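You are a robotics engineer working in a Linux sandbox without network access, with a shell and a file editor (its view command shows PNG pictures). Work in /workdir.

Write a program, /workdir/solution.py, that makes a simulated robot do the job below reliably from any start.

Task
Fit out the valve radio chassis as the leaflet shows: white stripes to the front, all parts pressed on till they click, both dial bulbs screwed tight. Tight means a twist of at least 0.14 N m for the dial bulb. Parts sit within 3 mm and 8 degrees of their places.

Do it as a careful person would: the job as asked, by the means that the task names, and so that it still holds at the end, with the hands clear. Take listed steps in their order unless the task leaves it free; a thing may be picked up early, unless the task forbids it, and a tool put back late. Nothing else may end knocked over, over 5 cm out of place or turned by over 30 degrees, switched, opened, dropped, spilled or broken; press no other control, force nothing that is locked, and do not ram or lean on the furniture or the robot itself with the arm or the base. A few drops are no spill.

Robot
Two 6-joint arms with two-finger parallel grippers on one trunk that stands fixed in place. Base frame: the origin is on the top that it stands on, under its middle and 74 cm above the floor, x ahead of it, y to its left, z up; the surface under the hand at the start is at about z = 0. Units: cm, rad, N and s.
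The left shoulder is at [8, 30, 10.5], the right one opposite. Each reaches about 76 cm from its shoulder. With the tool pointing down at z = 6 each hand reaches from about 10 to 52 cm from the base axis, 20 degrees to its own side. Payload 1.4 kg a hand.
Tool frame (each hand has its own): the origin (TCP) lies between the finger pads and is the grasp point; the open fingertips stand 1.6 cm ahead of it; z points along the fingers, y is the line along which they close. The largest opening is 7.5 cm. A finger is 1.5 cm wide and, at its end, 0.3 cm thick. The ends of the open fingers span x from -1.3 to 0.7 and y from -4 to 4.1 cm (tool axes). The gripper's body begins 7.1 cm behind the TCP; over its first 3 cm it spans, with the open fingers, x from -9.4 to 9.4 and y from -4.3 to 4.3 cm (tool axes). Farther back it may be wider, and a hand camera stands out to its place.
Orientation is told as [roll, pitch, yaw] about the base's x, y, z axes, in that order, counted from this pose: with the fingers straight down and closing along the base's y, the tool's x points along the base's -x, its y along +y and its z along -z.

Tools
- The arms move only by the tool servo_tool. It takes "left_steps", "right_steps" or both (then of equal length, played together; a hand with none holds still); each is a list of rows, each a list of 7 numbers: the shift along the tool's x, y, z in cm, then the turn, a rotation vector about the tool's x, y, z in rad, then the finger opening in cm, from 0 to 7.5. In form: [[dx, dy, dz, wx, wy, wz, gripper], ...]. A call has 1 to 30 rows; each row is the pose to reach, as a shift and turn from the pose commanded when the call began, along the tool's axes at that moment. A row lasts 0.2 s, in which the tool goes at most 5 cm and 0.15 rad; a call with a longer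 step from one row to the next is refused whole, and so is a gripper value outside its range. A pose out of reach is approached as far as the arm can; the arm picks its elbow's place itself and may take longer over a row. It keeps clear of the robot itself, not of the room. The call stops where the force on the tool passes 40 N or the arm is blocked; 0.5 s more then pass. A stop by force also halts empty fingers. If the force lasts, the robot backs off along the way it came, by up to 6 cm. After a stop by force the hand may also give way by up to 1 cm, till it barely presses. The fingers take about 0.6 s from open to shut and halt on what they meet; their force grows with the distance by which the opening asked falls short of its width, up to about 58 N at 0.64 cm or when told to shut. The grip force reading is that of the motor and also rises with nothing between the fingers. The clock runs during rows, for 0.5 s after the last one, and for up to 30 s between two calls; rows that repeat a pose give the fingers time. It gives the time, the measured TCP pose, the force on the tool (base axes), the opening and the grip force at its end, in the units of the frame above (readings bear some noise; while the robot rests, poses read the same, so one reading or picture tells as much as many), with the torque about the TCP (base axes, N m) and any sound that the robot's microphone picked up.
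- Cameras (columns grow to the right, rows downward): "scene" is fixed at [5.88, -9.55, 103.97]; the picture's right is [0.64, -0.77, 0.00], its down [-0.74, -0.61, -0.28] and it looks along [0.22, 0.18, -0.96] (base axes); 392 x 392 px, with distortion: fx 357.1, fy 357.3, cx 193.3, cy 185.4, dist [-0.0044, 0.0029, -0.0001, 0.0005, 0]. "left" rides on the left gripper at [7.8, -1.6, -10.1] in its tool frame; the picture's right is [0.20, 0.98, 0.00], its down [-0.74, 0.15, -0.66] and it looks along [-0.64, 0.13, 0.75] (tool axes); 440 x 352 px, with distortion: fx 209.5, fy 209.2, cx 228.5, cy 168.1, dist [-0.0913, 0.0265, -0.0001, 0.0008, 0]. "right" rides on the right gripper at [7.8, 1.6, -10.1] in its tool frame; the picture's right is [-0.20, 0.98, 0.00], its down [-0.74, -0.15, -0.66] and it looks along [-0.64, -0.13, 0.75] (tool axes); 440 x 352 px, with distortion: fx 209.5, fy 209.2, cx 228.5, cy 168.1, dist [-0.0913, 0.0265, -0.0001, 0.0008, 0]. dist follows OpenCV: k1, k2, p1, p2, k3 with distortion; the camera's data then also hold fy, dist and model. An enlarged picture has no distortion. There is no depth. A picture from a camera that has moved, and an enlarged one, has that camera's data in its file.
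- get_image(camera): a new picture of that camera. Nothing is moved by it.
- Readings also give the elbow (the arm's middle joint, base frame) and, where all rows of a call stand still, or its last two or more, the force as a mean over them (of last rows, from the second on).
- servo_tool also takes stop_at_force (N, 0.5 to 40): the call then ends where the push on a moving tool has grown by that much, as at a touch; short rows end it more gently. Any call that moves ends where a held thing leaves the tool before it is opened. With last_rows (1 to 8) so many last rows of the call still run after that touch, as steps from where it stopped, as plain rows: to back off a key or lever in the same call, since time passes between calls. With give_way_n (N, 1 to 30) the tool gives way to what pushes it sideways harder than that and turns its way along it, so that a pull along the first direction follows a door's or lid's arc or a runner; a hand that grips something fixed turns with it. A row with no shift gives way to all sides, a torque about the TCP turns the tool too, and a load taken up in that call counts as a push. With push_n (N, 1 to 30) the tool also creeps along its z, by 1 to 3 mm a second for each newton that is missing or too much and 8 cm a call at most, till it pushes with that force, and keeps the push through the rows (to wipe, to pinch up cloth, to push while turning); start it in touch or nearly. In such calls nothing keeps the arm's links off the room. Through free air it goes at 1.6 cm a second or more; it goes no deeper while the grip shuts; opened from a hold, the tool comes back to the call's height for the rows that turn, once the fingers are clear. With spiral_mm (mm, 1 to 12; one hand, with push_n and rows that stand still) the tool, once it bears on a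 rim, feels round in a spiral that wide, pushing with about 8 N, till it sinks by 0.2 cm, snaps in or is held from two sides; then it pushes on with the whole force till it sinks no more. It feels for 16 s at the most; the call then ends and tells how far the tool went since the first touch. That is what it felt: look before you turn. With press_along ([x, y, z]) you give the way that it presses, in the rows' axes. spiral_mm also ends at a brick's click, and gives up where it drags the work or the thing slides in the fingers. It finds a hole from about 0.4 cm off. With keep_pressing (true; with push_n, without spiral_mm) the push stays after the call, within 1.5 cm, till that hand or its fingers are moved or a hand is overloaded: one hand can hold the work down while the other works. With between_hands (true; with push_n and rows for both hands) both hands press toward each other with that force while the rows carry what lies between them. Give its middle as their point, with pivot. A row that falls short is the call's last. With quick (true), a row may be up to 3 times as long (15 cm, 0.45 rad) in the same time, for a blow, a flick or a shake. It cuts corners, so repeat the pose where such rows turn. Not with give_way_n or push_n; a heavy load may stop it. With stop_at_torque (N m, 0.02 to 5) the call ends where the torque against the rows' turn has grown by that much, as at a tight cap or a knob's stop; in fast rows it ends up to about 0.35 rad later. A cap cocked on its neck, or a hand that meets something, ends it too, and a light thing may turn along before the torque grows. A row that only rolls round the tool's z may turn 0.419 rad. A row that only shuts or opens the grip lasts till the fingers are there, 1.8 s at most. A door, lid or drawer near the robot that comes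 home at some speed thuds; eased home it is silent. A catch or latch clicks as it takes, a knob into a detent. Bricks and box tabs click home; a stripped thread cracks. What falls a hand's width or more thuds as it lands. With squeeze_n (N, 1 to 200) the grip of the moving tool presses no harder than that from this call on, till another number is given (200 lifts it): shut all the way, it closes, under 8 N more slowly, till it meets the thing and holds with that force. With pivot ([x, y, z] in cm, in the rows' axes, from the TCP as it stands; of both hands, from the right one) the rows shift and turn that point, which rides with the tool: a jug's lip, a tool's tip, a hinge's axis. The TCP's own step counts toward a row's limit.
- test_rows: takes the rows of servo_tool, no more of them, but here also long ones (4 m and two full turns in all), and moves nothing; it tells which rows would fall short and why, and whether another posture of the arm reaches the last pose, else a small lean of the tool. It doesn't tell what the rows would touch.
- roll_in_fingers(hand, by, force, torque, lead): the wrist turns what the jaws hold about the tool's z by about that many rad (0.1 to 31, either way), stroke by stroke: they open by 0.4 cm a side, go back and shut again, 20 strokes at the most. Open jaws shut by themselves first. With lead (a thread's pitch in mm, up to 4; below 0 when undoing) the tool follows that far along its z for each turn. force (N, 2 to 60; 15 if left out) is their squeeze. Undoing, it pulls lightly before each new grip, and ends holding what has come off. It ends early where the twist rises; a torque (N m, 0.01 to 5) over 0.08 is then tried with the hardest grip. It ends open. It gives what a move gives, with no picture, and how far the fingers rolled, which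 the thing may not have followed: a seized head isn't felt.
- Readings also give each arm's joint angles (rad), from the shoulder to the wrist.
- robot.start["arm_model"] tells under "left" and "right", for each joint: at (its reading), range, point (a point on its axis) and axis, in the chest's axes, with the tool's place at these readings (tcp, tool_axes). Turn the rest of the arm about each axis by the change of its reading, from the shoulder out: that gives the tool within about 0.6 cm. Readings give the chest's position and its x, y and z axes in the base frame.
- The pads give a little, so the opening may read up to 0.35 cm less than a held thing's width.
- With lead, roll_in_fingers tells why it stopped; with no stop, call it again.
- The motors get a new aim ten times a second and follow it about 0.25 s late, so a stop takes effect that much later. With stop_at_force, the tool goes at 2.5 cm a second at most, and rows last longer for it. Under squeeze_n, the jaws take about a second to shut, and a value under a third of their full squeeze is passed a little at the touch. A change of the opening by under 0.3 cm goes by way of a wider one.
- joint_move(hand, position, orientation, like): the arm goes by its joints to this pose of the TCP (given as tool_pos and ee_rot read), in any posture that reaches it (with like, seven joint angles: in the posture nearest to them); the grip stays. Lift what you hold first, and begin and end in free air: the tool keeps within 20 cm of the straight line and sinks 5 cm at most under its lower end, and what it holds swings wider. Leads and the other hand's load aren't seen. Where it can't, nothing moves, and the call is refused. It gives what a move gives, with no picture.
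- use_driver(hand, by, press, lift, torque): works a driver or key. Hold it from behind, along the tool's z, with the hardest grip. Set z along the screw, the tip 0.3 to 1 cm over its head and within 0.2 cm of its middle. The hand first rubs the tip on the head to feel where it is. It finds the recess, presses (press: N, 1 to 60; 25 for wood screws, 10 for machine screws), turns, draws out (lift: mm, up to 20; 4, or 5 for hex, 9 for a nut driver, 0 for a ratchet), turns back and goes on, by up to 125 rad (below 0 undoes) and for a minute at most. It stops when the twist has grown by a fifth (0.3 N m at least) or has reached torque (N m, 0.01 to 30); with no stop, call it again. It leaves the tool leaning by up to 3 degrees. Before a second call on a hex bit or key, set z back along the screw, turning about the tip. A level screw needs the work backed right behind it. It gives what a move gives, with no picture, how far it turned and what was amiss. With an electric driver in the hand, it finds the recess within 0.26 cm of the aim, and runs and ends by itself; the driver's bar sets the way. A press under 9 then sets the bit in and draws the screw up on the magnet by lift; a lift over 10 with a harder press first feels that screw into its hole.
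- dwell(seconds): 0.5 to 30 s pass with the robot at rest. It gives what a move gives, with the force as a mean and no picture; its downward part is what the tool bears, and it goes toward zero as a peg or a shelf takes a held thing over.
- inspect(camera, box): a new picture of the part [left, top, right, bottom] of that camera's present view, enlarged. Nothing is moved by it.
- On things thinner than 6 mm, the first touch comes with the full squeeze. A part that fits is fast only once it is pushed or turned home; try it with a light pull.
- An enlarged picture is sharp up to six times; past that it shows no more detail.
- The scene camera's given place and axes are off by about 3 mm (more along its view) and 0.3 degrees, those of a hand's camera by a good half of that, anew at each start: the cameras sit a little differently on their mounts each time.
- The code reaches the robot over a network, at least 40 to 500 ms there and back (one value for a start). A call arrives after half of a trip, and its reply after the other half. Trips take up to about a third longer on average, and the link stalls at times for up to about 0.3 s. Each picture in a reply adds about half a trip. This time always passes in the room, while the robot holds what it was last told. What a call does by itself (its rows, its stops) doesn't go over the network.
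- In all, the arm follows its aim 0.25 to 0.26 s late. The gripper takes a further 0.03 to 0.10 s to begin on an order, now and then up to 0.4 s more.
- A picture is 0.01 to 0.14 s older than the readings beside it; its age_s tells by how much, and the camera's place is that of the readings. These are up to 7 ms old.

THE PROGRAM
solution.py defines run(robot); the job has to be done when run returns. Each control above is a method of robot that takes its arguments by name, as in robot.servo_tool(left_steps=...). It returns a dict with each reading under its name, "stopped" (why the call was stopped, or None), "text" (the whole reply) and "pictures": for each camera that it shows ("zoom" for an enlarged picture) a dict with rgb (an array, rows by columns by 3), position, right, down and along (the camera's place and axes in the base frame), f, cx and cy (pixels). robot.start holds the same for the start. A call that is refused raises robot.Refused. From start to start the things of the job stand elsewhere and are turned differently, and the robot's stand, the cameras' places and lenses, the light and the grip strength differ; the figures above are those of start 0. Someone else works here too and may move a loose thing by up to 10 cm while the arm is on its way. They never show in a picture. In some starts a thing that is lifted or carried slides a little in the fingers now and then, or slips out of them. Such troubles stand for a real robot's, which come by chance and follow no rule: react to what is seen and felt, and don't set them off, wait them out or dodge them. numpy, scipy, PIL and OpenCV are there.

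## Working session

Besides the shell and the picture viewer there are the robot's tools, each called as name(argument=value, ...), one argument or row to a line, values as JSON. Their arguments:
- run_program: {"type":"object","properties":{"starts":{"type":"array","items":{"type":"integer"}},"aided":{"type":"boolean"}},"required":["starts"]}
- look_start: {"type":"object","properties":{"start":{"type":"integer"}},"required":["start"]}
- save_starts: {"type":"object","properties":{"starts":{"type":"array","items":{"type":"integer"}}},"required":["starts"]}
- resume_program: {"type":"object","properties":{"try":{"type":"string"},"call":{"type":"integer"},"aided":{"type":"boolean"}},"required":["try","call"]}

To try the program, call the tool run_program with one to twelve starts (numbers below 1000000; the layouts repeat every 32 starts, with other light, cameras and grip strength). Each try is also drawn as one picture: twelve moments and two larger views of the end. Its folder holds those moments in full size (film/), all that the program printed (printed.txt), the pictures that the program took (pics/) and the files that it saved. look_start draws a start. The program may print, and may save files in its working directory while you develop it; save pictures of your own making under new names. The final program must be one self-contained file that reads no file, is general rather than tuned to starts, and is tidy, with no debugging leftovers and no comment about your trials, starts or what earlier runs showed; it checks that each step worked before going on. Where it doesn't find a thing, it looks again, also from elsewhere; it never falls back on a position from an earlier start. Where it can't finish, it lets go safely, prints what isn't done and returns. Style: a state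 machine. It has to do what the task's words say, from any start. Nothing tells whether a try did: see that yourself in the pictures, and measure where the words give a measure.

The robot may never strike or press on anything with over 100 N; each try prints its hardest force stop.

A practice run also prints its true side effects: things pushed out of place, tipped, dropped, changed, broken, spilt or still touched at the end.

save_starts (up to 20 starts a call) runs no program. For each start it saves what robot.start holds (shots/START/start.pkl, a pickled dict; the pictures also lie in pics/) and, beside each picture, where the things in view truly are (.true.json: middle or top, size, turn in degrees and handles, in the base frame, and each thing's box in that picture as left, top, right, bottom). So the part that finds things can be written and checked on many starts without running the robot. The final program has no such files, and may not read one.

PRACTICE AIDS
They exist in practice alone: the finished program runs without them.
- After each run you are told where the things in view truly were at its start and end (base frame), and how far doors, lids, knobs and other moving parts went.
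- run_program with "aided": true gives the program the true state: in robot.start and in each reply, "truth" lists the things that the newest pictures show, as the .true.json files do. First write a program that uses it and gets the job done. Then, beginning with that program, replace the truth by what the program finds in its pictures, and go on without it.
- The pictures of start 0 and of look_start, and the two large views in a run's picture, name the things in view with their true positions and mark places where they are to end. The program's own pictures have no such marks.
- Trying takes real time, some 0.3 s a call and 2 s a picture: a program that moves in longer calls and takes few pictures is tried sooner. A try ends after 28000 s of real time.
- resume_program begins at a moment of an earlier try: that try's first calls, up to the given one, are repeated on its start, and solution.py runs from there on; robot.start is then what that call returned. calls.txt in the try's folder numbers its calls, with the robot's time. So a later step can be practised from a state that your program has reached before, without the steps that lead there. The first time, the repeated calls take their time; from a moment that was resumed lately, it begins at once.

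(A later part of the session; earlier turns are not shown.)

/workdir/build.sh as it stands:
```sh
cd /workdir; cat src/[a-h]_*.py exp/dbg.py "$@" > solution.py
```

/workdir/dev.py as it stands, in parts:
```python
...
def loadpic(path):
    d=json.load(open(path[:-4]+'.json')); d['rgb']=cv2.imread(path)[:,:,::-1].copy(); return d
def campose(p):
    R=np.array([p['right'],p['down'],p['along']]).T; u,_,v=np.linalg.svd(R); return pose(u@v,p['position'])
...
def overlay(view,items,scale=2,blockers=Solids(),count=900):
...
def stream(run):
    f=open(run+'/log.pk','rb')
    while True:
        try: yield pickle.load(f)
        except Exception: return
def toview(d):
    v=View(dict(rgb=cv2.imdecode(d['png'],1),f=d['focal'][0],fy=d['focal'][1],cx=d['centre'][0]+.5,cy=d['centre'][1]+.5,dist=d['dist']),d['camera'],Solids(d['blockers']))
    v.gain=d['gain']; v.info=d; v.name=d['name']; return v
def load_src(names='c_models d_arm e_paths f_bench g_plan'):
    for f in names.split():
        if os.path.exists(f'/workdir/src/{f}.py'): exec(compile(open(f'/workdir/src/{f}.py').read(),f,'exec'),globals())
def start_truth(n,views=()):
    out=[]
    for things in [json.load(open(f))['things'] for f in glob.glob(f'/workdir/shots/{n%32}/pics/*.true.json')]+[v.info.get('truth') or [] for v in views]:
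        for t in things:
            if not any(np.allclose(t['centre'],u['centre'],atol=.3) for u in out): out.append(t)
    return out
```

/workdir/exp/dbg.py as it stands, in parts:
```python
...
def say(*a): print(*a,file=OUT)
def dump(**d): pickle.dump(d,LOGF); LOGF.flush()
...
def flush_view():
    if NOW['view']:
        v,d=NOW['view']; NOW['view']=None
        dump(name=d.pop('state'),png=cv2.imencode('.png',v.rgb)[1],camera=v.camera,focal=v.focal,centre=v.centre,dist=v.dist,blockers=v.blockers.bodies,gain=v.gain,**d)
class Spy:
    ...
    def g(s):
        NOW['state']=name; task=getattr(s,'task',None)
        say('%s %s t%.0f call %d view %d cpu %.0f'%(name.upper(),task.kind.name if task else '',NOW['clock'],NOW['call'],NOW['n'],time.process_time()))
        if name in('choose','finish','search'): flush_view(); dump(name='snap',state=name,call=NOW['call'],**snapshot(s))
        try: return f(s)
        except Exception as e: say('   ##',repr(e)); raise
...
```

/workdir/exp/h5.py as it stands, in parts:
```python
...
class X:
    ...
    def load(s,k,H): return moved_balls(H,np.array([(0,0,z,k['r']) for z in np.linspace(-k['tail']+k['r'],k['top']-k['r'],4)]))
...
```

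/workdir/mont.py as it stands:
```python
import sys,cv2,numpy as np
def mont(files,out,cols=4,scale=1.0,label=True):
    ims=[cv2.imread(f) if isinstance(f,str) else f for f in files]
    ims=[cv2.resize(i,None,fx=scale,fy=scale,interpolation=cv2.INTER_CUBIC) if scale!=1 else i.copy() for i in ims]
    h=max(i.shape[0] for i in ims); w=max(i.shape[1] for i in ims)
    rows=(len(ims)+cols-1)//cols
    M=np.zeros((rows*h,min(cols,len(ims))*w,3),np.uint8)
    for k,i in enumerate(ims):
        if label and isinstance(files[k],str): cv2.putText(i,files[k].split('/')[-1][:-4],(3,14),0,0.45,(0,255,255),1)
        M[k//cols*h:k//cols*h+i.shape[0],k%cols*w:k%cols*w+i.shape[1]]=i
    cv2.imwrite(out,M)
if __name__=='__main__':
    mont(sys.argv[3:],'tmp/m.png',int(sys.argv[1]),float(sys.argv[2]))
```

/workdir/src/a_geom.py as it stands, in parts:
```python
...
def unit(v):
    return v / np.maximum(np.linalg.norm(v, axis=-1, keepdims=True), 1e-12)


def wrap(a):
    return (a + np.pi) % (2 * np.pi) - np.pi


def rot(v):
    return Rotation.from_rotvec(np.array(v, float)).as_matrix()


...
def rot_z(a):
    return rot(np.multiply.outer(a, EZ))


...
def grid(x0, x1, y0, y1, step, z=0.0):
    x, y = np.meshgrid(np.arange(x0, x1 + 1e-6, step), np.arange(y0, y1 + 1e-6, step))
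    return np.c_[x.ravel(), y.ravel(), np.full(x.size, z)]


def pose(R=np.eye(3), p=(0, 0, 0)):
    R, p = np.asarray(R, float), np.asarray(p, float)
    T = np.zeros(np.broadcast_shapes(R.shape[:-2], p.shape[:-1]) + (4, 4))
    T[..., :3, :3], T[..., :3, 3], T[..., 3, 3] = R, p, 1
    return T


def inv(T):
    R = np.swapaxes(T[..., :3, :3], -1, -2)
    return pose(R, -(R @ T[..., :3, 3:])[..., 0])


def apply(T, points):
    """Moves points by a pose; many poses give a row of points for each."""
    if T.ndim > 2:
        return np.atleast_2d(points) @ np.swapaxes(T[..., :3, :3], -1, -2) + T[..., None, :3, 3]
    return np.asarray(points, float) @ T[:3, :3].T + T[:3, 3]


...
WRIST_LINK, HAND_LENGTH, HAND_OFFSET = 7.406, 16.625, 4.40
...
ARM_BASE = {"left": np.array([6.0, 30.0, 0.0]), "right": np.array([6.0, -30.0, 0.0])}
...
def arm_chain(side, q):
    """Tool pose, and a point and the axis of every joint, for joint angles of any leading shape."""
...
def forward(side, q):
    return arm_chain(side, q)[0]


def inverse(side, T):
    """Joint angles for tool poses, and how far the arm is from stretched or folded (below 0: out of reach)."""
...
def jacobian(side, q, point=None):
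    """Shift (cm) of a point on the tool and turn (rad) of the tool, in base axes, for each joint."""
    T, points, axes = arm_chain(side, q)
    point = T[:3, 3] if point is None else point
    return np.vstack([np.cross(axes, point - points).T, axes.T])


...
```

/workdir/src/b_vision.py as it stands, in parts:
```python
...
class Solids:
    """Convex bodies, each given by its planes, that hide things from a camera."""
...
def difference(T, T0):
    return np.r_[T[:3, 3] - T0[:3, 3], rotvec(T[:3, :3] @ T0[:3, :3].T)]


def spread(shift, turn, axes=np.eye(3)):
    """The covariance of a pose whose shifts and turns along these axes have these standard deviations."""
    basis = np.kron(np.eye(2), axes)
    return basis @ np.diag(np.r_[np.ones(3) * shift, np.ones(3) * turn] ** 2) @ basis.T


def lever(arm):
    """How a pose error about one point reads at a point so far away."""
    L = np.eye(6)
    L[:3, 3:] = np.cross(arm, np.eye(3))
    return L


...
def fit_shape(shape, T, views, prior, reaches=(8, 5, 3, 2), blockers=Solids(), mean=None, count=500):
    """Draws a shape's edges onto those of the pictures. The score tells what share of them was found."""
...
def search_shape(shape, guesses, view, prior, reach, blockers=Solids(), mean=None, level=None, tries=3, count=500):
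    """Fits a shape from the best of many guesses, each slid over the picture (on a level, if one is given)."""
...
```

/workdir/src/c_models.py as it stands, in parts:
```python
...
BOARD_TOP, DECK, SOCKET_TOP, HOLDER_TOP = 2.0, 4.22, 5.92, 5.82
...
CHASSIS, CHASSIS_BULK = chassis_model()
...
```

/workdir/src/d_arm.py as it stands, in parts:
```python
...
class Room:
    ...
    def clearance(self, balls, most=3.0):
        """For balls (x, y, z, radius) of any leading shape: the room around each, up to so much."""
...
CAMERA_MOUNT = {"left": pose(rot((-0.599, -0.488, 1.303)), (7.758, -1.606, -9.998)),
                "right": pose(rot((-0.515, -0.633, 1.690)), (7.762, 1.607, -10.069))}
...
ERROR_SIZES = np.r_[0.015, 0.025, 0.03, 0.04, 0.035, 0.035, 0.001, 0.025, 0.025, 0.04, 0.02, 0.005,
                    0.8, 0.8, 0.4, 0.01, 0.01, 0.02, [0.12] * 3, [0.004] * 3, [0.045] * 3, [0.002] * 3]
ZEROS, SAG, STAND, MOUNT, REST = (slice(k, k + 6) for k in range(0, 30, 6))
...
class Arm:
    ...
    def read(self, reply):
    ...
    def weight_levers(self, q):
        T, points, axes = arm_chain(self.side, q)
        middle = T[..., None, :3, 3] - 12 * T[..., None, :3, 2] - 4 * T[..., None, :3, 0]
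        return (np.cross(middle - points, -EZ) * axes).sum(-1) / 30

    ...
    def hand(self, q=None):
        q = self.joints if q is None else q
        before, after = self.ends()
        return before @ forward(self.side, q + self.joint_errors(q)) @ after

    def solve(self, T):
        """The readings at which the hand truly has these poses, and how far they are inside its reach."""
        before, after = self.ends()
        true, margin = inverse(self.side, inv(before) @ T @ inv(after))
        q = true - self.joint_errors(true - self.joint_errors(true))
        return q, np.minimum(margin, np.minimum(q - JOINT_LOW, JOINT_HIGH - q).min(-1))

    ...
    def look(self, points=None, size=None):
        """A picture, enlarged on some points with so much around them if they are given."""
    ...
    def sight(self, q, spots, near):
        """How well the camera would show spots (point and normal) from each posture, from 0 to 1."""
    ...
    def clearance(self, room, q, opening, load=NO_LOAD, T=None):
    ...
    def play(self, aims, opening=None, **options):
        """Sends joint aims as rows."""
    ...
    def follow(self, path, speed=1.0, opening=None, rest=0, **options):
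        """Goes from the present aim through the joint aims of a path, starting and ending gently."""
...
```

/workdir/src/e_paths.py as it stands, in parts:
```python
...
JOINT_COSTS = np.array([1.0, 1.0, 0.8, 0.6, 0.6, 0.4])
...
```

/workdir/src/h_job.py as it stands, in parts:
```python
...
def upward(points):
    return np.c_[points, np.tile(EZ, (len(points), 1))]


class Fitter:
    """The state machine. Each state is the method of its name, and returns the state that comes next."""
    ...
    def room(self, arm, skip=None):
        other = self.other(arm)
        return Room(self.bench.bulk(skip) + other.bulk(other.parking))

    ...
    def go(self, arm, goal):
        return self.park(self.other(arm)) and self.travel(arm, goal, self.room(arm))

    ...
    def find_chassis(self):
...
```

```bash
cd /workdir && cat > exp/t23.py <<'E'
exec(open('/workdir/dev.py').read()); load_src()
from scipy.optimize import least_squares
np.set_printoptions(precision=2)
D=pickle.load(open('tmp/cal0.pk','rb'))+pickle.load(open('tmp/cal1.pk','rb'))
class A(Arm):
    def __init__(s,side): s.side=side; s.errors=np.zeros(30)
def fit(ds,scale=1,show=False):
    a=A(ds[0]['side']); W=[]
    for d in ds:
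        p=(d['C'][:3,3]); T=a.hand(d['q']); own=lever(p-T[:3,3])@np.kron(np.eye(2),T[:3,:3]); cov=np.linalg.inv(d['info']+1e-6*np.eye(6))+own@np.diag(ERROR_SIZES[REST]**2)@own.T
        W.append(np.linalg.cholesky(np.linalg.inv(cov)).T)
    def res(x,raw=False):
        a.errors=np.r_[x*ERROR_SIZES[:24],np.zeros(6)]
        r=[difference(a.hand(d['q'])@CAMERA_MOUNT[a.side]@d['seen'],d['C']) for d in ds]
        return np.array(r) if raw else np.r_[np.concatenate([w@e for w,e in zip(W,r)]),x/scale]
    s=least_squares(res,np.zeros(24)); r=res(s.x)[:-24]
    if show: print(res(s.x,True)*[1,1,1,57,57,57])
    return s.x,np.sqrt(np.mean(r**2))
X=[]
for n in sorted({d['n'] for d in D}):
    for side in('left','right'):
        ds=[d for d in D if d['n']==n and d['side']==side]; x,r=fit(ds,3,n==14 and side=='left'); X.append(x*ERROR_SIZES[:24])
        if n==14 or r>1.2: print(n,side,len(ds),'rms %.2f'%r,x)
X=np.array(X); np.set_printoptions(precision=3); print('mean L',X[::2].mean(0)); print('mean R',X[1::2].mean(0)); print('sd',X.std(0)); print('prior',ERROR_SIZES[:24])
E
python exp/t23.py
```

```text
[[-0.75 -0.34 -0.34 -1.14  0.6  -0.22]
 [-0.44  0.3  -0.14  0.81  0.63  1.  ]
 [ 0.8  -0.54  0.32 -0.26 -2.21  0.54]
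 [ 0.1   0.01  0.05  0.6  -0.01  0.12]
 [ 0.04 -0.34 -0.45 -0.29  0.46 -0.15]
 [-0.89 -0.78 -1.01  0.15 -1.11 -0.15]
 [-0.57 -0.3  -1.   -0.8   1.13  1.21]
 [ 0.54  0.62  0.17  1.49 -1.37 -0.33]
 [ 1.44  1.26  0.84 -1.54 -0.14 -1.1 ]]
14 left 9 rms 6.83 [-0.7  -1.71  7.63  2.37 -0.78 -0.41  0.    1.22 -8.89 -2.11  2.55  0.37  2.34 -0.07 -1.61  2.12  1.52 -0.93 -2.7   2.5  -4.79 -0.77  5.05 -0.41]
14 right 3 rms 0.14 [ 0.16 -0.42  0.61 -0.3   0.64 -0.34 -0.    0.28 -0.08  0.2   0.27  0.03 -0.04  0.28  0.37 -0.62 -0.53  0.21  0.26 -0.51 -0.09  0.24  0.07  0.04]
mean L [-0.001 -0.007  0.019  0.004 -0.002  0.002  0.     0.013 -0.013  0.007  0.045  0.001  0.296  0.056 -0.074  0.002 -0.016 -0.002 -0.05   0.016 -0.104  0.     0.002 -0.   ]
mean R [-0.001 -0.008 -0.011  0.002 -0.007 -0.01   0.     0.009  0.015  0.     0.01   0.     0.233 -0.138 -0.115 -0.01  -0.013 -0.002  0.014 -0.013 -0.056  0.001 -0.    -0.   ]
sd [0.005 0.01  0.044 0.042 0.025 0.037 0.    0.007 0.044 0.025 0.033 0.001 1.054 0.318 0.294 0.008 0.009 0.009 0.118 0.088 0.214 0.003 0.004 0.001]
prior [0.015 0.025 0.03  0.04  0.035 0.035 0.001 0.025 0.025 0.04  0.02  0.005 0.8   0.8   0.4   0.01  0.01  0.02  0.12  0.12  0.12  0.004 0.004 0.004]
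```

```bash
cd /workdir && cat > exp/t24.py <<'E'
exec(open('exp/t23.py').read().split('X=[]')[0])
for n,side in ((14,'left'),(2,'left'),(12,'left')):
    a=A(side); print(n)
    for d in D:
        if d['n']==n and d['side']==side:
            T=d['C']@inv(d['seen'])@inv(CAMERA_MOUNT[side]); q=inverse(side,T)[0]
            print(d['k'],d['q'],'err',np.degrees(wrap(q-d['q'])).round(1),'lev',a.weight_levers(d['q'])[1:])
E
python exp/t24.py; python - <<'E'
import pickle,numpy as np
for n in (14,2):
    s=pickle.load(open(f'/workdir/shots/{n}/start.pkl','rb')); print(n,s['left_joint angles'],s['left_tool_pos'],s['left_ee_rot'],s['left_elbow'],s['chest position'])
E
```

```text
14
0 [ 1.11 -1.02  2.3   1.21  0.48 -1.26] err [-24.8  -3.6   3.8  -4.2 -16.5 -19. ] lev [ 0.2   0.95  0.23 -0.07  0.01]
1 [ 0.15 -0.23  1.72  1.44 -0.21  0.15] err [-3.9  5.1 -2.9  5.3 -2.3 -2.4] lev [ 0.66  0.87  0.07  0.03 -0.  ]
2 [-0.32 -0.98  2.2   1.4  -0.52  1.37] err [-2.   4.3  2.1  1.1 -2.7 -0.6] lev [ 0.15  0.88  0.18  0.08 -0.01]
7 [ 2.19 -0.23  2.    1.46  0.67 -1.37] err [-4.4 -5.8  6.3  4.  -0.7 -3.9] lev [ 0.61  0.8  -0.04 -0.11  0.  ]
8 [ 1.2   0.85  0.61  1.47  0.61 -1.73] err [-3.2 -0.5  1.9  3.6 -1.8 -2.8] lev [ 1.53  0.87  0.08 -0.1   0.  ]
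10 [-0.84  0.07  1.59  1.44 -0.53  1.56] err [ 2.6  5.2 -3.8  4.8 -2.   4.1] lev [ 0.91  0.85  0.02  0.09 -0.  ]
12 [-1.98 -0.71  2.02  1.47 -0.29 -0.61] err [13.9 -1.6  1.5  3.7  3.8 15.4] lev [ 0.3   0.87  0.13  0.03 -0.  ]
14 [ 1.02 -0.    1.66  1.08  0.44 -1.65] err [-4.9  0.5  0.8  3.5 -3.3 -4. ] lev [ 0.98  0.98  0.15 -0.07  0.  ]
18 [-1.62 -0.59  2.16  1.25 -0.79  1.54] err [ 1.6  5.4  3.9 -4.2 -0.8  1.9] lev [ 0.44  0.93  0.11  0.11 -0.  ]
2
0 [ 1.22 -0.67  2.31  0.96  0.66 -1.4 ] err [-1.6 -0.3  0.9  0.4  0.4 -0.2] lev [ 0.47  1.01  0.18 -0.09  0.01]
1 [ 0.17 -0.24  1.73  1.44 -0.2   0.15] err [-0.1  1.  -1.1  2.1  0.9  2. ] lev [ 0.66  0.87  0.07  0.03 -0.  ]
2 [ 0.55  0.05  1.55  1.27 -0.05 -1.68] err [-0.9  1.3 -1.5  2.5  0.5  1.5] lev [ 0.97  0.93  0.11 -0.01  0.  ]
8 [ 1.19 -0.04  1.68  1.34 -0.18  1.41] err [-1.4  0.9 -0.7  2.9  1.2  0.8] lev [ 0.86  0.89  0.06  0.04 -0.  ]
9 [ 1.19  0.84  0.62  1.46  0.59 -1.73] err [-0.5  1.2 -1.3  2.3  0.9  1.4] lev [ 1.53  0.87  0.08 -0.09  0.  ]
12 [-0.02 -0.88  2.32  1.43 -0.82  1.72] err [-2.   1.5 -0.2  2.2  0.1 -0.7] lev [ 0.2   0.88  0.09  0.12 -0.  ]
13 [ 0.15  0.67  0.61  1.46 -0.82  1.79] err [-0.5  4.6 -8.8  6.9  0.7  1.7] lev [ 1.41  0.86  0.14  0.11 -0.  ]
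14 [ 2.06 -0.06  1.93  1.28  0.88 -1.87] err [-0.7 -0.4  1.9  1.   1.   1. ] lev [ 0.79  0.84  0.   -0.13 -0.  ]
15 [-1.67 -0.51  2.01  1.36 -0.28 -1.  ] err [ 1.1 -0.2  0.4  2.2 -0.2  3.8] lev [0.47 0.9  0.1  0.03 0.  ]
12
0 [-0.46 -0.18  1.67  1.42  0.01  0.17] err [-1.5 -3.1  1.  -1.8  0.1 -3.2] lev [ 0.72  0.88  0.08  0.   -0.  ]
1 [-1.11 -0.91  2.29  1.24 -0.6   1.62] err [-13.2  -0.3  -2.    5.9  -6.1 -15.5] lev [ 0.25  0.95  0.18  0.09 -0.01]
2 [-0.04 -0.97  2.27  1.33  0.1  -1.86] err [ 1.5 -4.2 -1.2  0.9  0.9 -0.3] lev [ 0.2   0.93  0.2  -0.03  0.01]
10 [ 0.28 -0.    1.54  1.38 -0.04  1.61] err [ 1.4 -3.9  2.4 -2.6  0.8 -0.5] lev [ 0.9   0.9   0.09  0.02 -0.  ]
12 [ 0.41  0.39  1.39  1.12  0.56 -1.82] err [ 1.6 -3.4  3.5 -3.   0.5  0.2] lev [ 1.27  0.93  0.09 -0.09  0.  ]
13 [-0.98 -0.73  2.01  1.37  0.11 -1.22] err [-6.2 -2.6 -1.2 -1.2 -2.2 -6.9] lev [ 0.32  0.91  0.18 -0.03  0.01]
14 [-0.62  0.63  0.65  1.38  0.29 -0.77] err [-1.6 -3.6  4.1 -4.2 -1.  -2.3] lev [ 1.42  0.9   0.17 -0.05  0.01]
15 [ 2.2  -0.21  2.    1.47  0.67 -1.35] err [ 4.1  4.  -5.5  0.2 -0.5  3.5] lev [ 0.61  0.79 -0.05 -0.11  0.  ]
14 [0.009, 0.438, 0.0, 1.367, 1.347, 1.571, 0.012] [39.74, 29.63, 10.62] [0.0, 0.01, 0.002] [19.1, 30.24, 34.45] [-0.01, 0.01, 10.49]
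2 [0.009, 0.442, 0.0, 1.323, 1.393, 1.564, 0.01] [39.73, 29.5, 11.65] [-0.007, 0.014, 0.001] [19.2, 29.8, 34.23] [-0.01, 0.02, 10.48]
```

```bash
cd /workdir && cat > exp/t25.py <<'E'
exec(open('/workdir/dev.py').read()); load_src()
for n in (14,15,18):
    run=f'runs/013_start{n}'; L=[d for d in stream(run) if 'png' in d]; F=[f for f in sorted(glob.glob(run+'/pics/*.png')) if 'scene' not in f and '/000' not in f]
    out=[]
    for d,f in zip(L,F):
        p=loadpic(f); e=difference(campose(p),forward(d['side'],d['joints'])@CAMERA_MOUNT[d['side']]); out.append('%s %.2f %.1f a%.2f'%(d['side'][0],np.linalg.norm(e[:3]),57*np.linalg.norm(e[3:]),p.get('age_s',-1)))
    print(n,' | '.join(out))
    print({k:p[k] for k in p if k not in('rgb','position','right','down','along')})
    for s in('left','right'): p=loadpic(run+f'/pics/000_{s}.png'); print(s,p['f'],p['cx'],p['cy'],p['dist'])
E
python exp/t25.py
```

```text
14 l 0.19 0.7 a0.02 | l 0.05 0.1 a0.03 | l 0.08 0.1 a0.02 | r 0.04 0.1 a0.04 | r 0.04 0.0 a0.02 | r 0.05 0.1 a0.02 | r 0.09 0.1 a0.05 | l 0.08 0.1 a0.03 | l 0.03 0.1 a0.04 | l 0.04 0.1 a0.03 | l 0.08 0.1 a0.04 | l 0.07 0.0 a0.02 | l 0.06 0.2 a0.05 | l 0.12 0.1 a0.03 | l 0.08 0.1 a0.02 | l 0.10 0.2 a0.04 | l 0.03 0.0 a0.02 | l 0.14 1.0 a0.04 | l 0.11 0.3 a0.04
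{'f': 209.5, 'cx': 228.5, 'cy': 168.1, 'fy': 209.2, 'dist': [-0.0913, 0.0265, -0.0001, 0.0008, 0], 'model': 'radial', 'age_s': 0.035}
left 209.5 228.5 168.1 [-0.0913, 0.0265, -0.0001, 0.0008, 0]
right 209.5 228.5 168.1 [-0.0913, 0.0265, -0.0001, 0.0008, 0]
15 l 0.05 0.1 a0.11 | l 0.06 0.2 a0.09 | l 0.07 0.1 a0.11 | r 0.02 0.1 a0.11 | r 0.03 0.2 a0.10 | r 0.05 0.2 a0.11 | r 0.03 0.2 a0.10 | r 0.01 0.1 a0.11 | r 0.02 0.1 a0.11 | l 0.04 0.1 a0.11 | l 0.06 0.1 a0.11 | l 0.02 0.1 a0.08 | l 0.01 0.1 a0.10 | l 0.12 0.3 a0.09 | l 0.08 0.1 a0.09 | l 0.07 0.1 a0.10 | l 0.06 0.1 a0.11 | r 0.03 0.1 a0.08 | r 0.12 0.2 a0.10 | r 0.03 0.1 a0.10
{'f': 209.5, 'cx': 228.5, 'cy': 168.1, 'fy': 209.2, 'dist': [-0.0913, 0.0265, -0.0001, 0.0008, 0], 'model': 'radial', 'age_s': 0.103}
left 209.5 228.5 168.1 [-0.0913, 0.0265, -0.0001, 0.0008, 0]
right 209.5 228.5 168.1 [-0.0913, 0.0265, -0.0001, 0.0008, 0]
18 l 0.09 0.1 a0.13 | l 0.11 0.2 a0.13 | l 0.10 0.1 a0.13 | r 0.07 0.1 a0.13 | r 0.08 0.0 a0.11 | r 0.04 0.1 a0.13 | r 0.05 0.1 a0.12 | l 0.09 0.0 a0.10 | l 0.12 0.1 a0.11 | l 0.11 0.1 a0.11 | l 0.08 0.1 a0.13 | l 0.07 0.0 a0.12 | l 0.08 0.0 a0.12 | l 0.08 0.1 a0.12 | l 0.06 0.1 a0.12 | l 0.08 0.1 a0.12 | l 0.08 0.0 a0.13 | l 0.08 0.1 a0.13 | l 0.06 0.0 a0.11
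{'f': 209.5, 'cx': 228.5, 'cy': 168.1, 'fy': 209.2, 'dist': [-0.0913, 0.0265, -0.0001, 0.0008, 0], 'model': 'radial', 'age_s': 0.11}
left 209.5 228.5 168.1 [-0.0913, 0.0265, -0.0001, 0.0008, 0]
right 209.5 228.5 168.1 [-0.0913, 0.0265, -0.0001, 0.0008, 0]
```

```bash
cd /workdir && cat > exp/t26.py <<'E'
exec(open('exp/t23.py').read().split('X=[]')[0])
ds=[d for d in D if d['n']==14 and d['side']=='left']; a=A('left')
def run(ds,extra=None,show=False,m=0):
    def res(x,raw=False):
        a.errors=np.r_[x[:24]*ERROR_SIZES[:24],np.zeros(6)]; r=[]
        for i,d in enumerate(ds):
            dq=extra(x[24:],d,i) if extra else 0
            T=a.hand(d['q']+dq); e=difference(T@CAMERA_MOUNT['left']@d['seen'],d['C']); r.append(e if raw else e/[.1,.1,.1,.004,.004,.004])
        return np.array(r) if raw else np.r_[np.concatenate(r),x[:24]/2,x[24:]*5]
    s=least_squares(res,np.zeros(24+m))
    if show: print(res(s.x,True)*[1,1,1,57,57,57],s.x)
    return np.sqrt(np.mean(res(s.x)[:6*len(ds)]**2)),s.x[24:]
print('base',run(ds)[0])
for i in range(len(ds)): print('drop',ds[i]['k'],'%.1f'%run(ds[:i]+ds[i+1:])[0],end='; ')
print()
I=np.eye(6)
for j in range(6):
    print(j,'sin/cos %.1f'%run(ds,lambda x,d,i:I[j]*(x[0]*np.sin(d['q'][j])+x[1]*np.cos(d['q'][j])),m=2)[0], 'free %.1f'%(r:=run(ds,lambda x,d,i:I[j]*x[i],m=len(ds)))[0],np.degrees(r[1]).round(1))
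E
python exp/t26.py
```

```text
base 5.122677105056495
drop 0 4.8; drop 1 5.3; drop 2 4.7; drop 7 5.4; drop 8 5.3; drop 10 4.6; drop 12 4.9; drop 14 4.8; drop 18 2.9; 
0 sin/cos 5.1 free 5.0 [-1.3 -2.3 -0.2 -1.1 -0.8 -0.8 -1.8 -1.3 -1.2]
1 sin/cos 5.0 free 4.1 [-2.4  2.6  1.5  3.3  9.2  5.1  2.9  6.5 -0.6]
2 sin/cos 4.9 free 4.0 [2.2 3.7 4.6 4.8 5.  3.9 4.3 4.7 0.9]
3 sin/cos 4.6 free 3.1 [-0.7  1.   0.8  3.   2.6  1.   1.4  2.5 -3.2]
4 sin/cos 4.9 free 4.3 [-6.8 -6.5 -7.6 -8.2 -7.3 -9.  -8.1 -7.5 -5.3]
5 sin/cos 5.0 free 3.8 [ 2.4  1.5  1.7  1.2  0.9  2.4  1.   0.7 -3.1]
```

```bash
cd /workdir && cat > exp/t27.py <<'E'
exec(open('exp/t23.py').read().split('X=[]')[0])
ds=[d for d in D if d['n']==14 and d['side']=='left']; V=[toview(d) for d in stream('runs/013_start14') if 'png' in d]
mont([overlay(V[d['k']],[(CHASSIS,V[d['k']].camera@d['seen'])],1.0,count=300) for d in ds],'tmp/m.png',3,0.9)
E
python exp/t27.py
```

```text
(no output)
```

View /workdir/tmp/m.png

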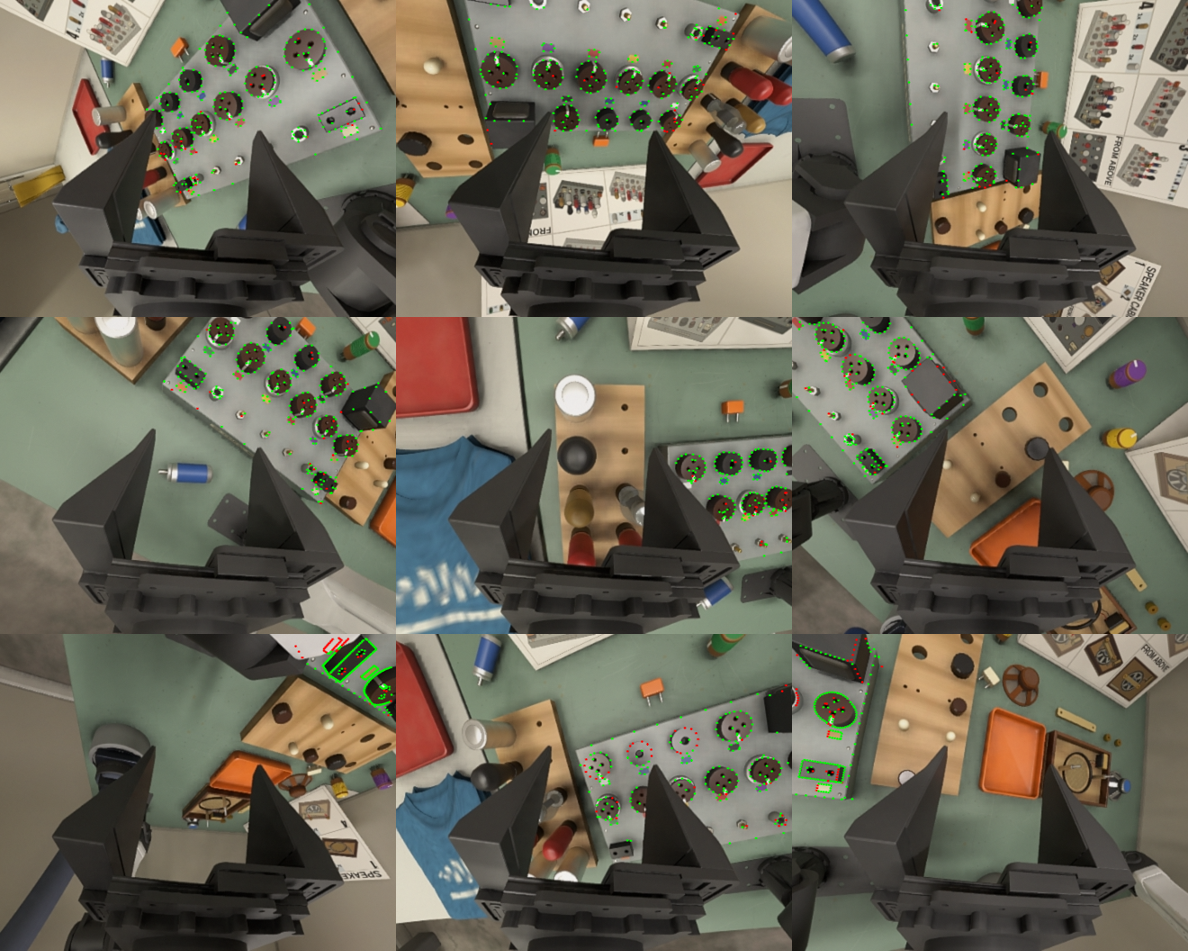

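```bash
cd /workdir && cat > exp/t28.py <<'E'
exec(open('exp/t23.py').read().split('X=[]')[0])
np.set_printoptions(precision=1)
for n,side in ((14,'left'),(12,'left')):
    for d in D:
        if d['n']==n and d['side']==side:
            T=d['C']@inv(d['seen'])@inv(CAMERA_MOUNT[side]); F=forward(side,d['q']); e=difference(T,F); R=F[:3,:3]; Z=rot_z(d['q'][0])
            w=lambda T:T[:3,3]-HAND_LENGTH*T[:3,2]-HAND_OFFSET*T[:3,0]
            print(d['k'],d['q'],'tcp',F[:3,3],'| base',e[:3],e[3:]*57,'| arm: wrist',(w(T)-w(F))@Z,e[3:]@Z*57,'| tool',e[:3]@R,e[3:]@R*57)
E
python exp/t28.py
```

```text
0 [ 1.1 -1.   2.3  1.2  0.5 -1.3] tcp [21.8 36.1 20.4] | base [ 1.2 -2.1 -1.7] [-1.2  2.3 -0.5] | arm: wrist [-0.9 -2.3 -1.2] [ 1.6  2.1 -0.5] | tool [2.1 1.6 1.4] [-2.6 -0.2  0.2]
1 [ 0.2 -0.2  1.7  1.4 -0.2  0.1] tcp [25.7 37.1 20.2] | base [-0.2 -0.9 -0.2] [ 1.1  7.1 -1.2] | arm: wrist [ 1.6 -1.6 -0.6] [ 2.2  6.8 -1.2] | tool [ 0.2 -0.9 -0. ] [-0.9  6.5  3. ]
2 [-0.3 -1.   2.2  1.4 -0.5  1.4] tcp [19.3 38.2 21.6] | base [ 0.5  0.1 -1.3] [ 4.5  6.  -0.4] | arm: wrist [ 1.7 -0.2 -1.2] [ 2.4  7.1 -0.4] | tool [-0.4 -0.4  1.3] [5.  2.9 4.8]
7 [ 2.2 -0.2  2.   1.5  0.7 -1.4] tcp [ 6.4 53.2 19.5] | base [ 3.6 -3.3 -0.9] [-6.4 -2.9 -1.4] | arm: wrist [-3.2 -1.3 -0.9] [ 1.3  6.9 -1.4] | tool [0.9 4.6 1.7] [-6.3 -0.2 -3.3]
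8 [ 1.2  0.8  0.6  1.5  0.6 -1.7] tcp [36.5 71.9 18.7] | base [ 1.4 -2.7 -1.2] [-5.5  3.9 -0.6] | arm: wrist [-0.7 -2.6 -0.5] [ 1.6  6.5 -0.6] | tool [1.1 2.5 1.9] [-5.5 -2.4 -3. ]
10 [-0.8  0.1  1.6  1.4 -0.5  1.6] tcp [34.8 16.  20.9] | base [ 1.4  1.1 -0.4] [ 7.3  4.2 -1. ] | arm: wrist [ 1.6  1.4 -0.8] [ 1.8  8.2 -1. ] | tool [1.3 0.1 1.3] [6.6 1.8 5. ]
12 [-2.  -0.7  2.   1.5 -0.3 -0.6] tcp [ 3.5 18.1 18.7] | base [ 3.3  2.4 -0.8] [ 6.9 -3.1 -1.5] | arm: wrist [-1.3  2.1 -0.6] [ 0.1  7.6 -1.5] | tool [1.7 3.8 0.1] [-3.6  5.9  3.6]
14 [ 1.  -0.   1.7  1.1  0.4 -1.7] tcp [34.  54.3 22.1] | base [ 0.8 -2.7 -1.8] [-4.3  5.1 -0.3] | arm: wrist [-0.4 -2.5 -0.8] [ 2.1  6.4 -0.3] | tool [1.3 2.5 1.7] [-6.1 -2.3 -1.7]
18 [-1.6 -0.6  2.2  1.2 -0.8  1.5] tcp [20.1 12.5 23.3] | base [ 0.6 -1.1 -2.9] [ 6.4 -1.3  0.5] | arm: wrist [ 2.1  0.5 -2.9] [1.  6.4 0.5] | tool [-1.8  0.   2.6] [4.6 1.3 4.4]
0 [-0.5 -0.2  1.7  1.4  0.   0.2] tcp [26.3 20.4 20. ] | base [-0.4 -0.7  0.7] [-2.6 -3.1  1.5] | arm: wrist [-1.2 -0.6  0.7] [-0.9 -3.9  1.5] | tool [-0.2 -0.8 -0.7] [-0.1 -4.  -1.6]
1 [-1.1 -0.9  2.3  1.2 -0.6  1.6] tcp [23.6 23.7 20.9] | base [-1.6 -0.5  1. ] [-5.5 -1.7  0.6] | arm: wrist [-1.1 -1.6  0.6] [-1.  -5.7  0.6] | tool [-0.8  0.2 -1.8] [-4.2 -0.4 -4. ]
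2 [-0.  -1.   2.3  1.3  0.1 -1.9] tcp [20.5 23.4 17.9] | base [-0.7  0.1  1.5] [-1.1 -4.4  1.2] | arm: wrist [-1.8  0.1  0.7] [-0.9 -4.4  1.2] | tool [ 0.1 -0.1 -1.6] [ 4.3  1.5 -1. ]
10 [ 0.3 -0.   1.5  1.4 -0.   1.6] tcp [35.2 43.6 20.5] | base [-0.6  0.4  1. ] [ 0.3 -4.3  1.7] | arm: wrist [-1.5  0.6  0.7] [-0.9 -4.2  1.7] | tool [ 0.6 -0.3 -1. ] [-4.1 -0.3 -2. ]
12 [ 0.4  0.4  1.4  1.1  0.6 -1.8] tcp [50.3 35.5 17.2] | base [-0.6  0.9  1. ] [ 0.8 -3.   1.3] | arm: wrist [-1.1  1.1  0.6] [-0.4 -3.1  1.3] | tool [-0.4 -0.1 -1.4] [3.2 0.9 0.5]
13 [-1.  -0.7  2.   1.4  0.1 -1.2] tcp [10.  13.6 21.5] | base [-1.1 -0.7  1.6] [-4.6 -0.9  0.8] | arm: wrist [-1.2 -0.9  0.9] [-1.8 -4.3  0.8] | tool [ 1.1 -1.2 -1.3] [ 4.6 -0.4 -1.1]
14 [-0.6  0.6  0.7  1.4  0.3 -0.8] tcp [39.8 -3.5 23.1] | base [-0.6 -1.   1.3] [-2.  -2.4  0.8] | arm: wrist [-0.8 -1.2  1. ] [-0.3 -3.1  0.8] | tool [ 0.6 -1.5 -0.7] [ 2.1 -2.4  0.1]
15 [ 2.2 -0.2  2.   1.5  0.7 -1.3] tcp [ 6.2 53.1 19.2] | base [-3.   1.3  0.8] [2.6 2.3 1.3] | arm: wrist [1.9 1.6 1. ] [ 0.3 -3.4  1.3] | tool [-1.2 -2.5 -1.9] [ 3.4 -0.9  1.1]
```

```bash
cd /workdir && cat > exp/t29.py <<'E'
exec(open('/workdir/dev.py').read()); load_src()
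np.set_printoptions(precision=2)
for run in sorted(glob.glob('runs/013_start*')):
    L=[d for d in stream(run) if 'png' in d]; F=[f for f in sorted(glob.glob(run+'/pics/*.png')) if 'scene' not in f and '/000' not in f]
    for d,f in zip(L,F):
        p=loadpic(f); s=d['side']; e=difference(campose(p),forward(s,d['joints'])@CAMERA_MOUNT[s])
        if np.linalg.norm(e[3:])>.007: print(run[-2:],d['n'],s,d['joints'],np.degrees(np.linalg.solve(jacobian(s,d['joints'],campose(p)[:3,3]),e)),f[-13:])
print(open(f[:-4]+'.json').read()[:330])
E
python exp/t29.py; head -9 runs/013_start14/calls.txt | tr '\n' ';'; sed -i 's/^for i in range(len(ds)): print.*/ds=ds[1:]; print(run(ds)[0]); run(ds[:-1],show=True); exit()/' exp/t26.py; python exp/t26.py
```

```text
14 1 left [ 1.11 -1.02  2.3   1.21  0.48 -1.26] [-0.18 -0.11  0.06  0.06  0.16  0.5 ] /010_left.png
14 18 left [ 0.71 -0.9   2.2   1.26 -0.64  1.62] [ 0.16 -0.22  0.27  0.77 -0.13  0.33] /062_left.png
{"position": [14.94, -9.32, 39.8], "right": [-0.7493, 0.6553, -0.0953], "down": [0.6579, 0.7531, 0.0056], "along": [0.0755, -0.0586, -0.9955], "f": 209.5, "cx": 228.5, "cy": 168.1, "fy": 209.2, "dist": [-0.0913, 0.0265, -0.0001, 0.0008, 0], "model": "radial", "age_s": 0.042}
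1 5.1 s servo_tool;2 6.1 s joint_move;3 10.8 s servo_tool;4 11.8 s joint_move;5 12.1 s get_image;6 18.5 s servo_tool;7 18.8 s get_image;8 23.9 s servo_tool;9 24.1 s get_image;base 5.122677105056495
4.770544081903206
[[-0.42  0.06 -0.06 -0.05  0.7   0.34]
 [ 0.17 -0.11  0.04 -0.03  0.07  0.11]
 [-0.01  0.34  0.17  0.17  0.33 -0.13]
 [ 0.13  0.12 -0.    0.05  0.5  -0.3 ]
 [-0.51 -0.25 -0.11  0.1  -0.63 -0.3 ]
 [ 0.49 -0.16 -0.07 -0.3  -0.81  0.56]
 [ 0.14  0.01  0.04  0.03 -0.17 -0.28]] [-0.52 -0.63  2.33  2.11 -0.9   0.03  0.    0.31 -0.87 -0.43  3.76 -0.05  3.07 -0.25 -0.2   1.06  0.1  -0.69 -0.54  0.35 -4.9   0.78  2.12 -0.05]
```

```bash
cd /workdir && cat > exp/e7.py <<'E'
def run(robot):
    f=Fitter(Spy(robot)); f.find_chassis(); arm=f.arms[0]; C=f.bench.chassis; rng=np.random.default_rng(1)
    spots=upward(apply(C,grid(-8,8,-14,14,4,SOCKET_TOP))); q=arm.lookouts; w=arm.sight(q,spots,30).mean(1)
    ok=np.flatnonzero((w>.33)&(arm.clearance(f.room(arm),q,7.5).min(1)>2.5)); say(len(ok))
    todo=list(q[rng.choice(ok,50,replace=False)]); todo+=[np.array([1.11,-1.02,2.3,1.21,.48,-1.26])]
    while todo:
        k=int(np.argmin([np.abs((t-arm.joints)*JOINT_COSTS).sum()+rng.uniform(0,1.5) for t in todo])); g=todo.pop(k)
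        if not f.go(arm,g): continue
        for rep in range(2 if len(todo)%6==0 or g[1]==-1.02 else 1):
            if rep: arm.follow([g+rng.choice([-.1,.1],6),g])
            arm.play([arm.aim]); v=arm.look(); NOW['view'][1].update(aim=arm.aim,rep=rep)
    flush_view()
E
sh build.sh exp/e7.py; timeout 100 python exp/fake.py 14; head -3 tmp/fake/out.txt
```

```text
FIND_CHASSIS  t0 call 0 view 0 cpu 1Traceback (most recent call last):
  File "/workdir/exp/fake.py", line 28, in <module>
    run(Fake(int(sys.argv[1])))
    ~~~^^^^^^^^^^^^^^^^^^^^^^^^
  File "<string>", line 1622, in run
  File "<string>", line 61, in apply
AttributeError: 'NoneType' object has no attribute 'ndim'
```

run_program(
  starts=[14,12],
  aided=true,
)

```text
start 14: the program ran to its end; ended at 254 s after 188 calls; force stops 0; side effects: none; picture: runs/014_start14/film.png
truly, at the start (base frame, cm): valve radio chassis middle [27.2, 41.7, 4.4], turned -90.0 degrees; red valve middle [25.0, 71.7, 5.8], turned -74.0 degrees; red valve middle [24.5, 64.7, 5.8], turned -119.0 degrees; gold valve middle [31.4, 71.3, 5.8], turned -109.0 degrees; clear glass valve middle [30.9, 64.3, 6.2], turned -64.0 degrees; black valve middle [37.8, 70.9, 6.0], turned -124.0 degrees; green coil middle [45.6, 34.4, 3.1], turned 168.0 degrees; yellow coil middle [52.5, 6.2, 3.1], turned 80.0 degrees; purple coil middle [59.1, 13.5, 3.1], turned 161.0 degrees; screening can middle [44.2, 70.5, 5.6], turned -94.0 degrees; screening can middle [18.6, 72.1, 5.6], turned -94.0 degrees; screening can middle [18.2, 65.1, 5.6], turned -94.0 degrees; blue capacitor middle [8.2, 48.3, 1.5], turned 30.0 degrees; blue capacitor middle [56.9, 69.6, 1.5], turned 46.0 degrees; brown fluted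 knob middle [20.7, 18.2, 3.0], turned 83.0 degrees; brown fluted knob middle [33.8, 12.5, 3.0], turned -161.0 degrees
truly, at the end (base frame, cm): valve radio chassis middle [27.2, 41.7, 4.4], turned -90.0 degrees; red valve middle [25.0, 71.7, 5.8], turned -74.0 degrees; red valve middle [24.5, 64.7, 5.8], turned -119.0 degrees; gold valve middle [31.4, 71.3, 5.8], turned -109.0 degrees; clear glass valve middle [30.9, 64.3, 6.2], turned -64.0 degrees; black valve middle [37.8, 70.9, 6.0], turned -124.0 degrees; green coil middle [45.6, 34.4, 3.1], turned 168.0 degrees; yellow coil middle [52.5, 6.2, 3.1], turned 80.0 degrees; purple coil middle [59.1, 13.5, 3.1], turned 161.0 degrees; screening can middle [44.2, 70.5, 5.6], turned -94.0 degrees; screening can middle [18.6, 72.1, 5.6], turned -94.0 degrees; screening can middle [18.2, 65.1, 5.6], turned -94.0 degrees; blue capacitor middle [8.2, 48.3, 1.5], turned 30.0 degrees; blue capacitor middle [56.9, 69.6, 1.5], turned 46.0 degrees; dial bulb middle [28.4, 20.0, 2.7], turned -90.0 degrees; dial bulb middle [28.4, 13.0, 2.7], turned -90.0 degrees

start 12: the program ran to its end; ended at 246 s after 188 calls; force stops 0; side effects: none; picture: runs/014_start12/film.png
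truly, at the start (base frame, cm): valve radio chassis middle [30.0, 17.0, 4.4], turned -90.0 degrees; red valve middle [28.4, 46.0, 5.8], turned -70.0 degrees; red valve middle [28.4, 39.0, 5.8], turned -115.0 degrees; gold valve middle [34.8, 46.0, 5.8], turned -105.0 degrees; clear glass valve middle [34.8, 39.0, 6.2], turned -60.0 degrees; black valve middle [41.2, 46.0, 6.0], turned -120.0 degrees; green coil middle [57.7, -11.1, 3.1], turned 41.0 degrees; yellow coil middle [44.4, 20.4, 3.1], turned -101.0 degrees; purple coil middle [48.8, 12.4, 3.1], turned 104.0 degrees; screening can middle [47.6, 46.0, 5.6], turned -90.0 degrees; screening can middle [21.2, 46.4, 5.6], turned -11.0 degrees; screening can middle [22.0, 39.0, 5.6], turned -90.0 degrees; blue capacitor middle [43.9, 33.1, 1.9], turned 44.0 degrees; blue capacitor middle [47.1, 26.3, 1.5], turned 99.0 degrees; dial bulb middle [28.4, -5.0, 2.7], turned -90.0 degrees; dial bulb middle [28.4, -12.0, 2.7], turned -90.0 degrees
truly, at the end (base frame, cm): valve radio chassis middle [30.0, 17.0, 4.4], turned -90.0 degrees; red valve middle [28.4, 46.0, 5.8], turned -70.0 degrees; red valve middle [28.4, 39.0, 5.8], turned -115.0 degrees; gold valve middle [34.8, 46.0, 5.8], turned -105.0 degrees; clear glass valve middle [34.8, 39.0, 6.2], turned -60.0 degrees; black valve middle [41.2, 46.0, 6.0], turned -120.0 degrees; green coil middle [57.7, -11.1, 3.1], turned 41.0 degrees; yellow coil middle [44.4, 20.4, 3.1], turned -101.0 degrees; purple coil middle [48.8, 12.4, 3.1], turned 104.0 degrees; screening can middle [47.6, 46.0, 5.6], turned -90.0 degrees; screening can middle [21.2, 46.4, 5.6], turned -11.0 degrees; screening can middle [22.0, 39.0, 5.6], turned -90.0 degrees; blue capacitor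 middle [43.9, 33.1, 1.9], turned 44.0 degrees; blue capacitor middle [47.1, 26.3, 1.5], turned 99.0 degrees; dial bulb middle [28.4, -5.0, 2.7], turned -90.0 degrees; dial bulb middle [28.4, -12.0, 2.7], turned -90.0 degrees
```

```bash
cd /workdir && cat > exp/t30.py <<'E'
exec(open('/workdir/dev.py').read()); load_src()
n=int(sys.argv[1]); out=[]
V=[toview(d) for d in stream(f'runs/014_start{n}') if 'png' in d]
ch=[t for t in start_truth(n) if 'chassis' in t['name']][0]; C=pose(rot_z(np.radians(ch['yaw']+90)),(*ch['centre'][:2],0))
for k,v in enumerate(V):
    eye=v.camera[:3,3]; G=[pose(rot(a),eye-rot(a)@eye)@C for a in [np.zeros(3)]+[s*.06*v.camera[:3,2] for s in(1,-1)]]
    f=search_shape(CHASSIS,G,v,spread(2,.05),60,Solids(),C,tries=5); f=fit_shape(CHASSIS,f.T,[v],spread(9,.3),(3,2,2),count=900)
    if f.score>.45 and f.count>100: out.append(dict(n=n,k=k,side='left',q=v.info['joints'],aim=v.info['aim'],rep=v.info['rep'],seen=inv(v.camera)@f.T,info=f.information,C=C,score=f.score))
    v.maps=v.slopes=None
print(len(V),len(out)); pickle.dump(out,open(f'tmp/big{n}.pk','wb'))
E
export OMP_NUM_THREADS=1 OPENBLAS_NUM_THREADS=1; (python exp/t30.py 14 & python exp/t30.py 12; wait); cat > exp/t31.py <<'E'
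exec(open('/workdir/dev.py').read()); load_src()
np.set_printoptions(precision=2)
class A(Arm):
    def __init__(s,side): s.side=side; s.errors=np.zeros(30)
def design(ds):
    a=A('left'); cols={}; Y=[]; W=[]
    for d in ds:
        q=d['q']; T,P,X=arm_chain('left',q); p=d['C'][:3,3]; true=d['C']@inv(d['seen'])@inv(CAMERA_MOUNT['left'])
        e=difference(true,T); e[:3]+=np.cross(e[3:],p-true[:3,3]); Y.append(e)
        L=lever(p-T[:3,3])@np.kron(np.eye(2),T[:3,:3]); J=jacobian('left',q,p); lv=a.weight_levers(q); lead=d['aim']-q
        W.append(np.linalg.cholesky(np.linalg.inv(np.linalg.inv(d['info'])+L@np.diag(ERROR_SIZES[REST]**2)@L.T)).T)
        c={}
        for j in range(6):
            c[f'zero{j}']=J[:,j]; c[f'sag{j}']=J[:,j]*lv[j]; c[f'stand{j}']=lever(p-ARM_BASE['left'])[:,j]; c[f'mount{j}']=L[:,j]
            c[f'sin{j}']=J[:,j]*np.sin(q[j]); c[f'cos{j}']=J[:,j]*np.cos(q[j]); c[f'lin{j}']=J[:,j]*q[j]; c[f'lead{j}']=J[:,j]*lead[j]; c[f'dir{j}']=J[:,j]*np.sign(lead[j]); c[f'sgn{j}']=J[:,j]*np.tanh(lv[j]/.03)
            if j<5:
                u=X[j]; v=unit(np.cross(u,{0:X[1],1:P[2]-P[1],2:P[3]-P[2],3:P[4]-P[3],4:X[5]}[j])); B=np.c_[u,v,np.cross(u,v)]
                M=lever(p-P[j])@np.kron(np.eye(2),B)
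                for i in range(6): c[f'link{j}_{i}']=M[:,i]
        for i in range(3):
            for j in range(3): c[f'scale{i}{j}']=np.eye(6)[i]*(T[j,3]-[30,30,20][j])/30
        for k,v in c.items(): cols.setdefault(k,[]).append(v)
    return {k:np.array(v) for k,v in cols.items()},np.array(Y),np.array(W)
def solve(cols,Y,W,names):
    M=np.stack([(W@cols[k][...,None]).ravel() for k in names],1); y=(W@Y[...,None]).ravel()
    x=np.linalg.solve(M.T@M+1e-2*np.eye(len(names)),M.T@y); r=(y-M@x).reshape(-1,6)
    return np.sqrt(np.mean(r**2)),x,r
if __name__=='__main__':
  for n in (14,12):
    ds=pickle.load(open(f'tmp/big{n}.pk','rb')); cols,Y,W=design(ds); names=[f'{g}{j}' for g in('zero','sag','stand','mount') for j in range(6)]
    print(n,'base %.2f'%solve(cols,Y,W,names)[0], np.sqrt((solve(cols,Y,W,names)[2]**2).mean(1)).round(0))
    for it in range(7):
        best=sorted((solve(cols,Y,W,names+[k])[0],k) for k in cols if k not in names)[:4]; names.append(best[0][1]); print('  ',['%s %.2f'%(k,r) for r,k in best])
    r,x,_=solve(cols,Y,W,names); print(' '.join('%s=%.3f'%p for p in zip(names,x)))
E
python exp/t31.py
```

```text
61 61
61 60
14 base 4.01 [ 2.  2.  1.  1.  2.  2.  1.  2.  3.  3.  3.  3.  3.  2.  2.  3.  3.  3.  3.  1.  1.  4.  2.  4.  2. 12.  6.  7.  8.  3.  2.  3.  3.  2.  2.  3.  3.  3.  4.  4. 12. 12.  3.  3.  3.  3.  3.
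  2.  3.  3.  3.  2.  2.  2.  5.  3.  2.  2.  3.  3.]
   ['cos1 3.69', 'lead0 3.74', 'sin2 3.84', 'lead4 3.87']
   ['lead0 3.39', 'lead4 3.55', 'dir0 3.58', 'scale10 3.63']
   ['link0_1 3.33', 'link0_5 3.33', 'scale10 3.33', 'scale20 3.33']
   ['lead3 3.27', 'dir3 3.27', 'scale10 3.28', 'scale11 3.29']
   ['scale11 3.22', 'scale02 3.23', 'scale10 3.23', 'scale00 3.23']
   ['scale02 3.15', 'scale21 3.18', 'sin1 3.18', 'scale20 3.19']
   ['scale20 3.07', 'scale21 3.10', 'lead5 3.12', 'scale22 3.12']
zero0=-0.005 zero1=-0.121 zero2=-0.041 zero3=0.117 zero4=-0.030 zero5=0.019 sag0=0.000 sag1=-0.014 sag2=0.060 sag3=0.011 sag4=0.196 sag5=-0.585 stand0=2.508 stand1=-0.369 stand2=0.417 stand3=0.023 stand4=-0.014 stand5=-0.005 mount0=-0.130 mount1=0.006 mount2=0.844 mount3=0.002 mount4=0.002 mount5=-0.006 cos1=0.147 lead0=-0.782 link0_1=-0.387 lead3=-0.299 scale11=-0.659 scale02=-1.436 scale20=0.781
12 base 1.40 [1. 1. 1. 1. 1. 1. 1. 1. 1. 1. 1. 1. 1. 1. 1. 1. 1. 0. 1. 1. 1. 1. 1. 1. 1. 1. 1. 1. 1. 1. 1. 1. 1. 1. 1. 1. 1. 1. 1. 1. 1. 2. 1. 1. 1. 1. 0. 1. 2. 1. 1. 2. 2. 7. 3. 1. 1. 1. 1. 2. 2.]
   ['cos1 1.32', 'dir0 1.35', 'lead0 1.35', 'lin1 1.36']
   ['dir0 1.27', 'lead0 1.28', 'cos0 1.29', 'link1_5 1.31']
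   ['cos0 1.25', 'link1_5 1.25', 'scale02 1.26', 'dir3 1.26']
   ['lin0 1.23', 'sin0 1.24', 'lead0 1.24', 'scale02 1.24']
   ['lead0 1.21', 'sin0 1.21', 'scale02 1.22', 'dir3 1.22']
   ['sin0 1.18', 'scale02 1.19', 'dir3 1.20', 'dir2 1.20']
   ['scale02 1.17', 'dir3 1.17', 'dir2 1.17', 'lead3 1.17']
zero0=-0.007 zero1=-0.049 zero2=-0.003 zero3=-0.070 zero4=0.011 zero5=-0.042 sag0=0.000 sag1=-0.003 sag2=0.009 sag3=0.020 sag4=0.083 sag5=0.080 stand0=-1.568 stand1=0.212 stand2=0.391 stand3=0.000 stand4=-0.003 stand5=-0.007 mount0=-0.039 mount1=-0.013 mount2=-0.148 mount3=-0.000 mount4=0.002 mount5=0.016 cos1=0.046 dir0=0.000 cos0=0.016 lin0=-0.027 lead0=-0.305 sin0=0.025 scale02=-0.392
```

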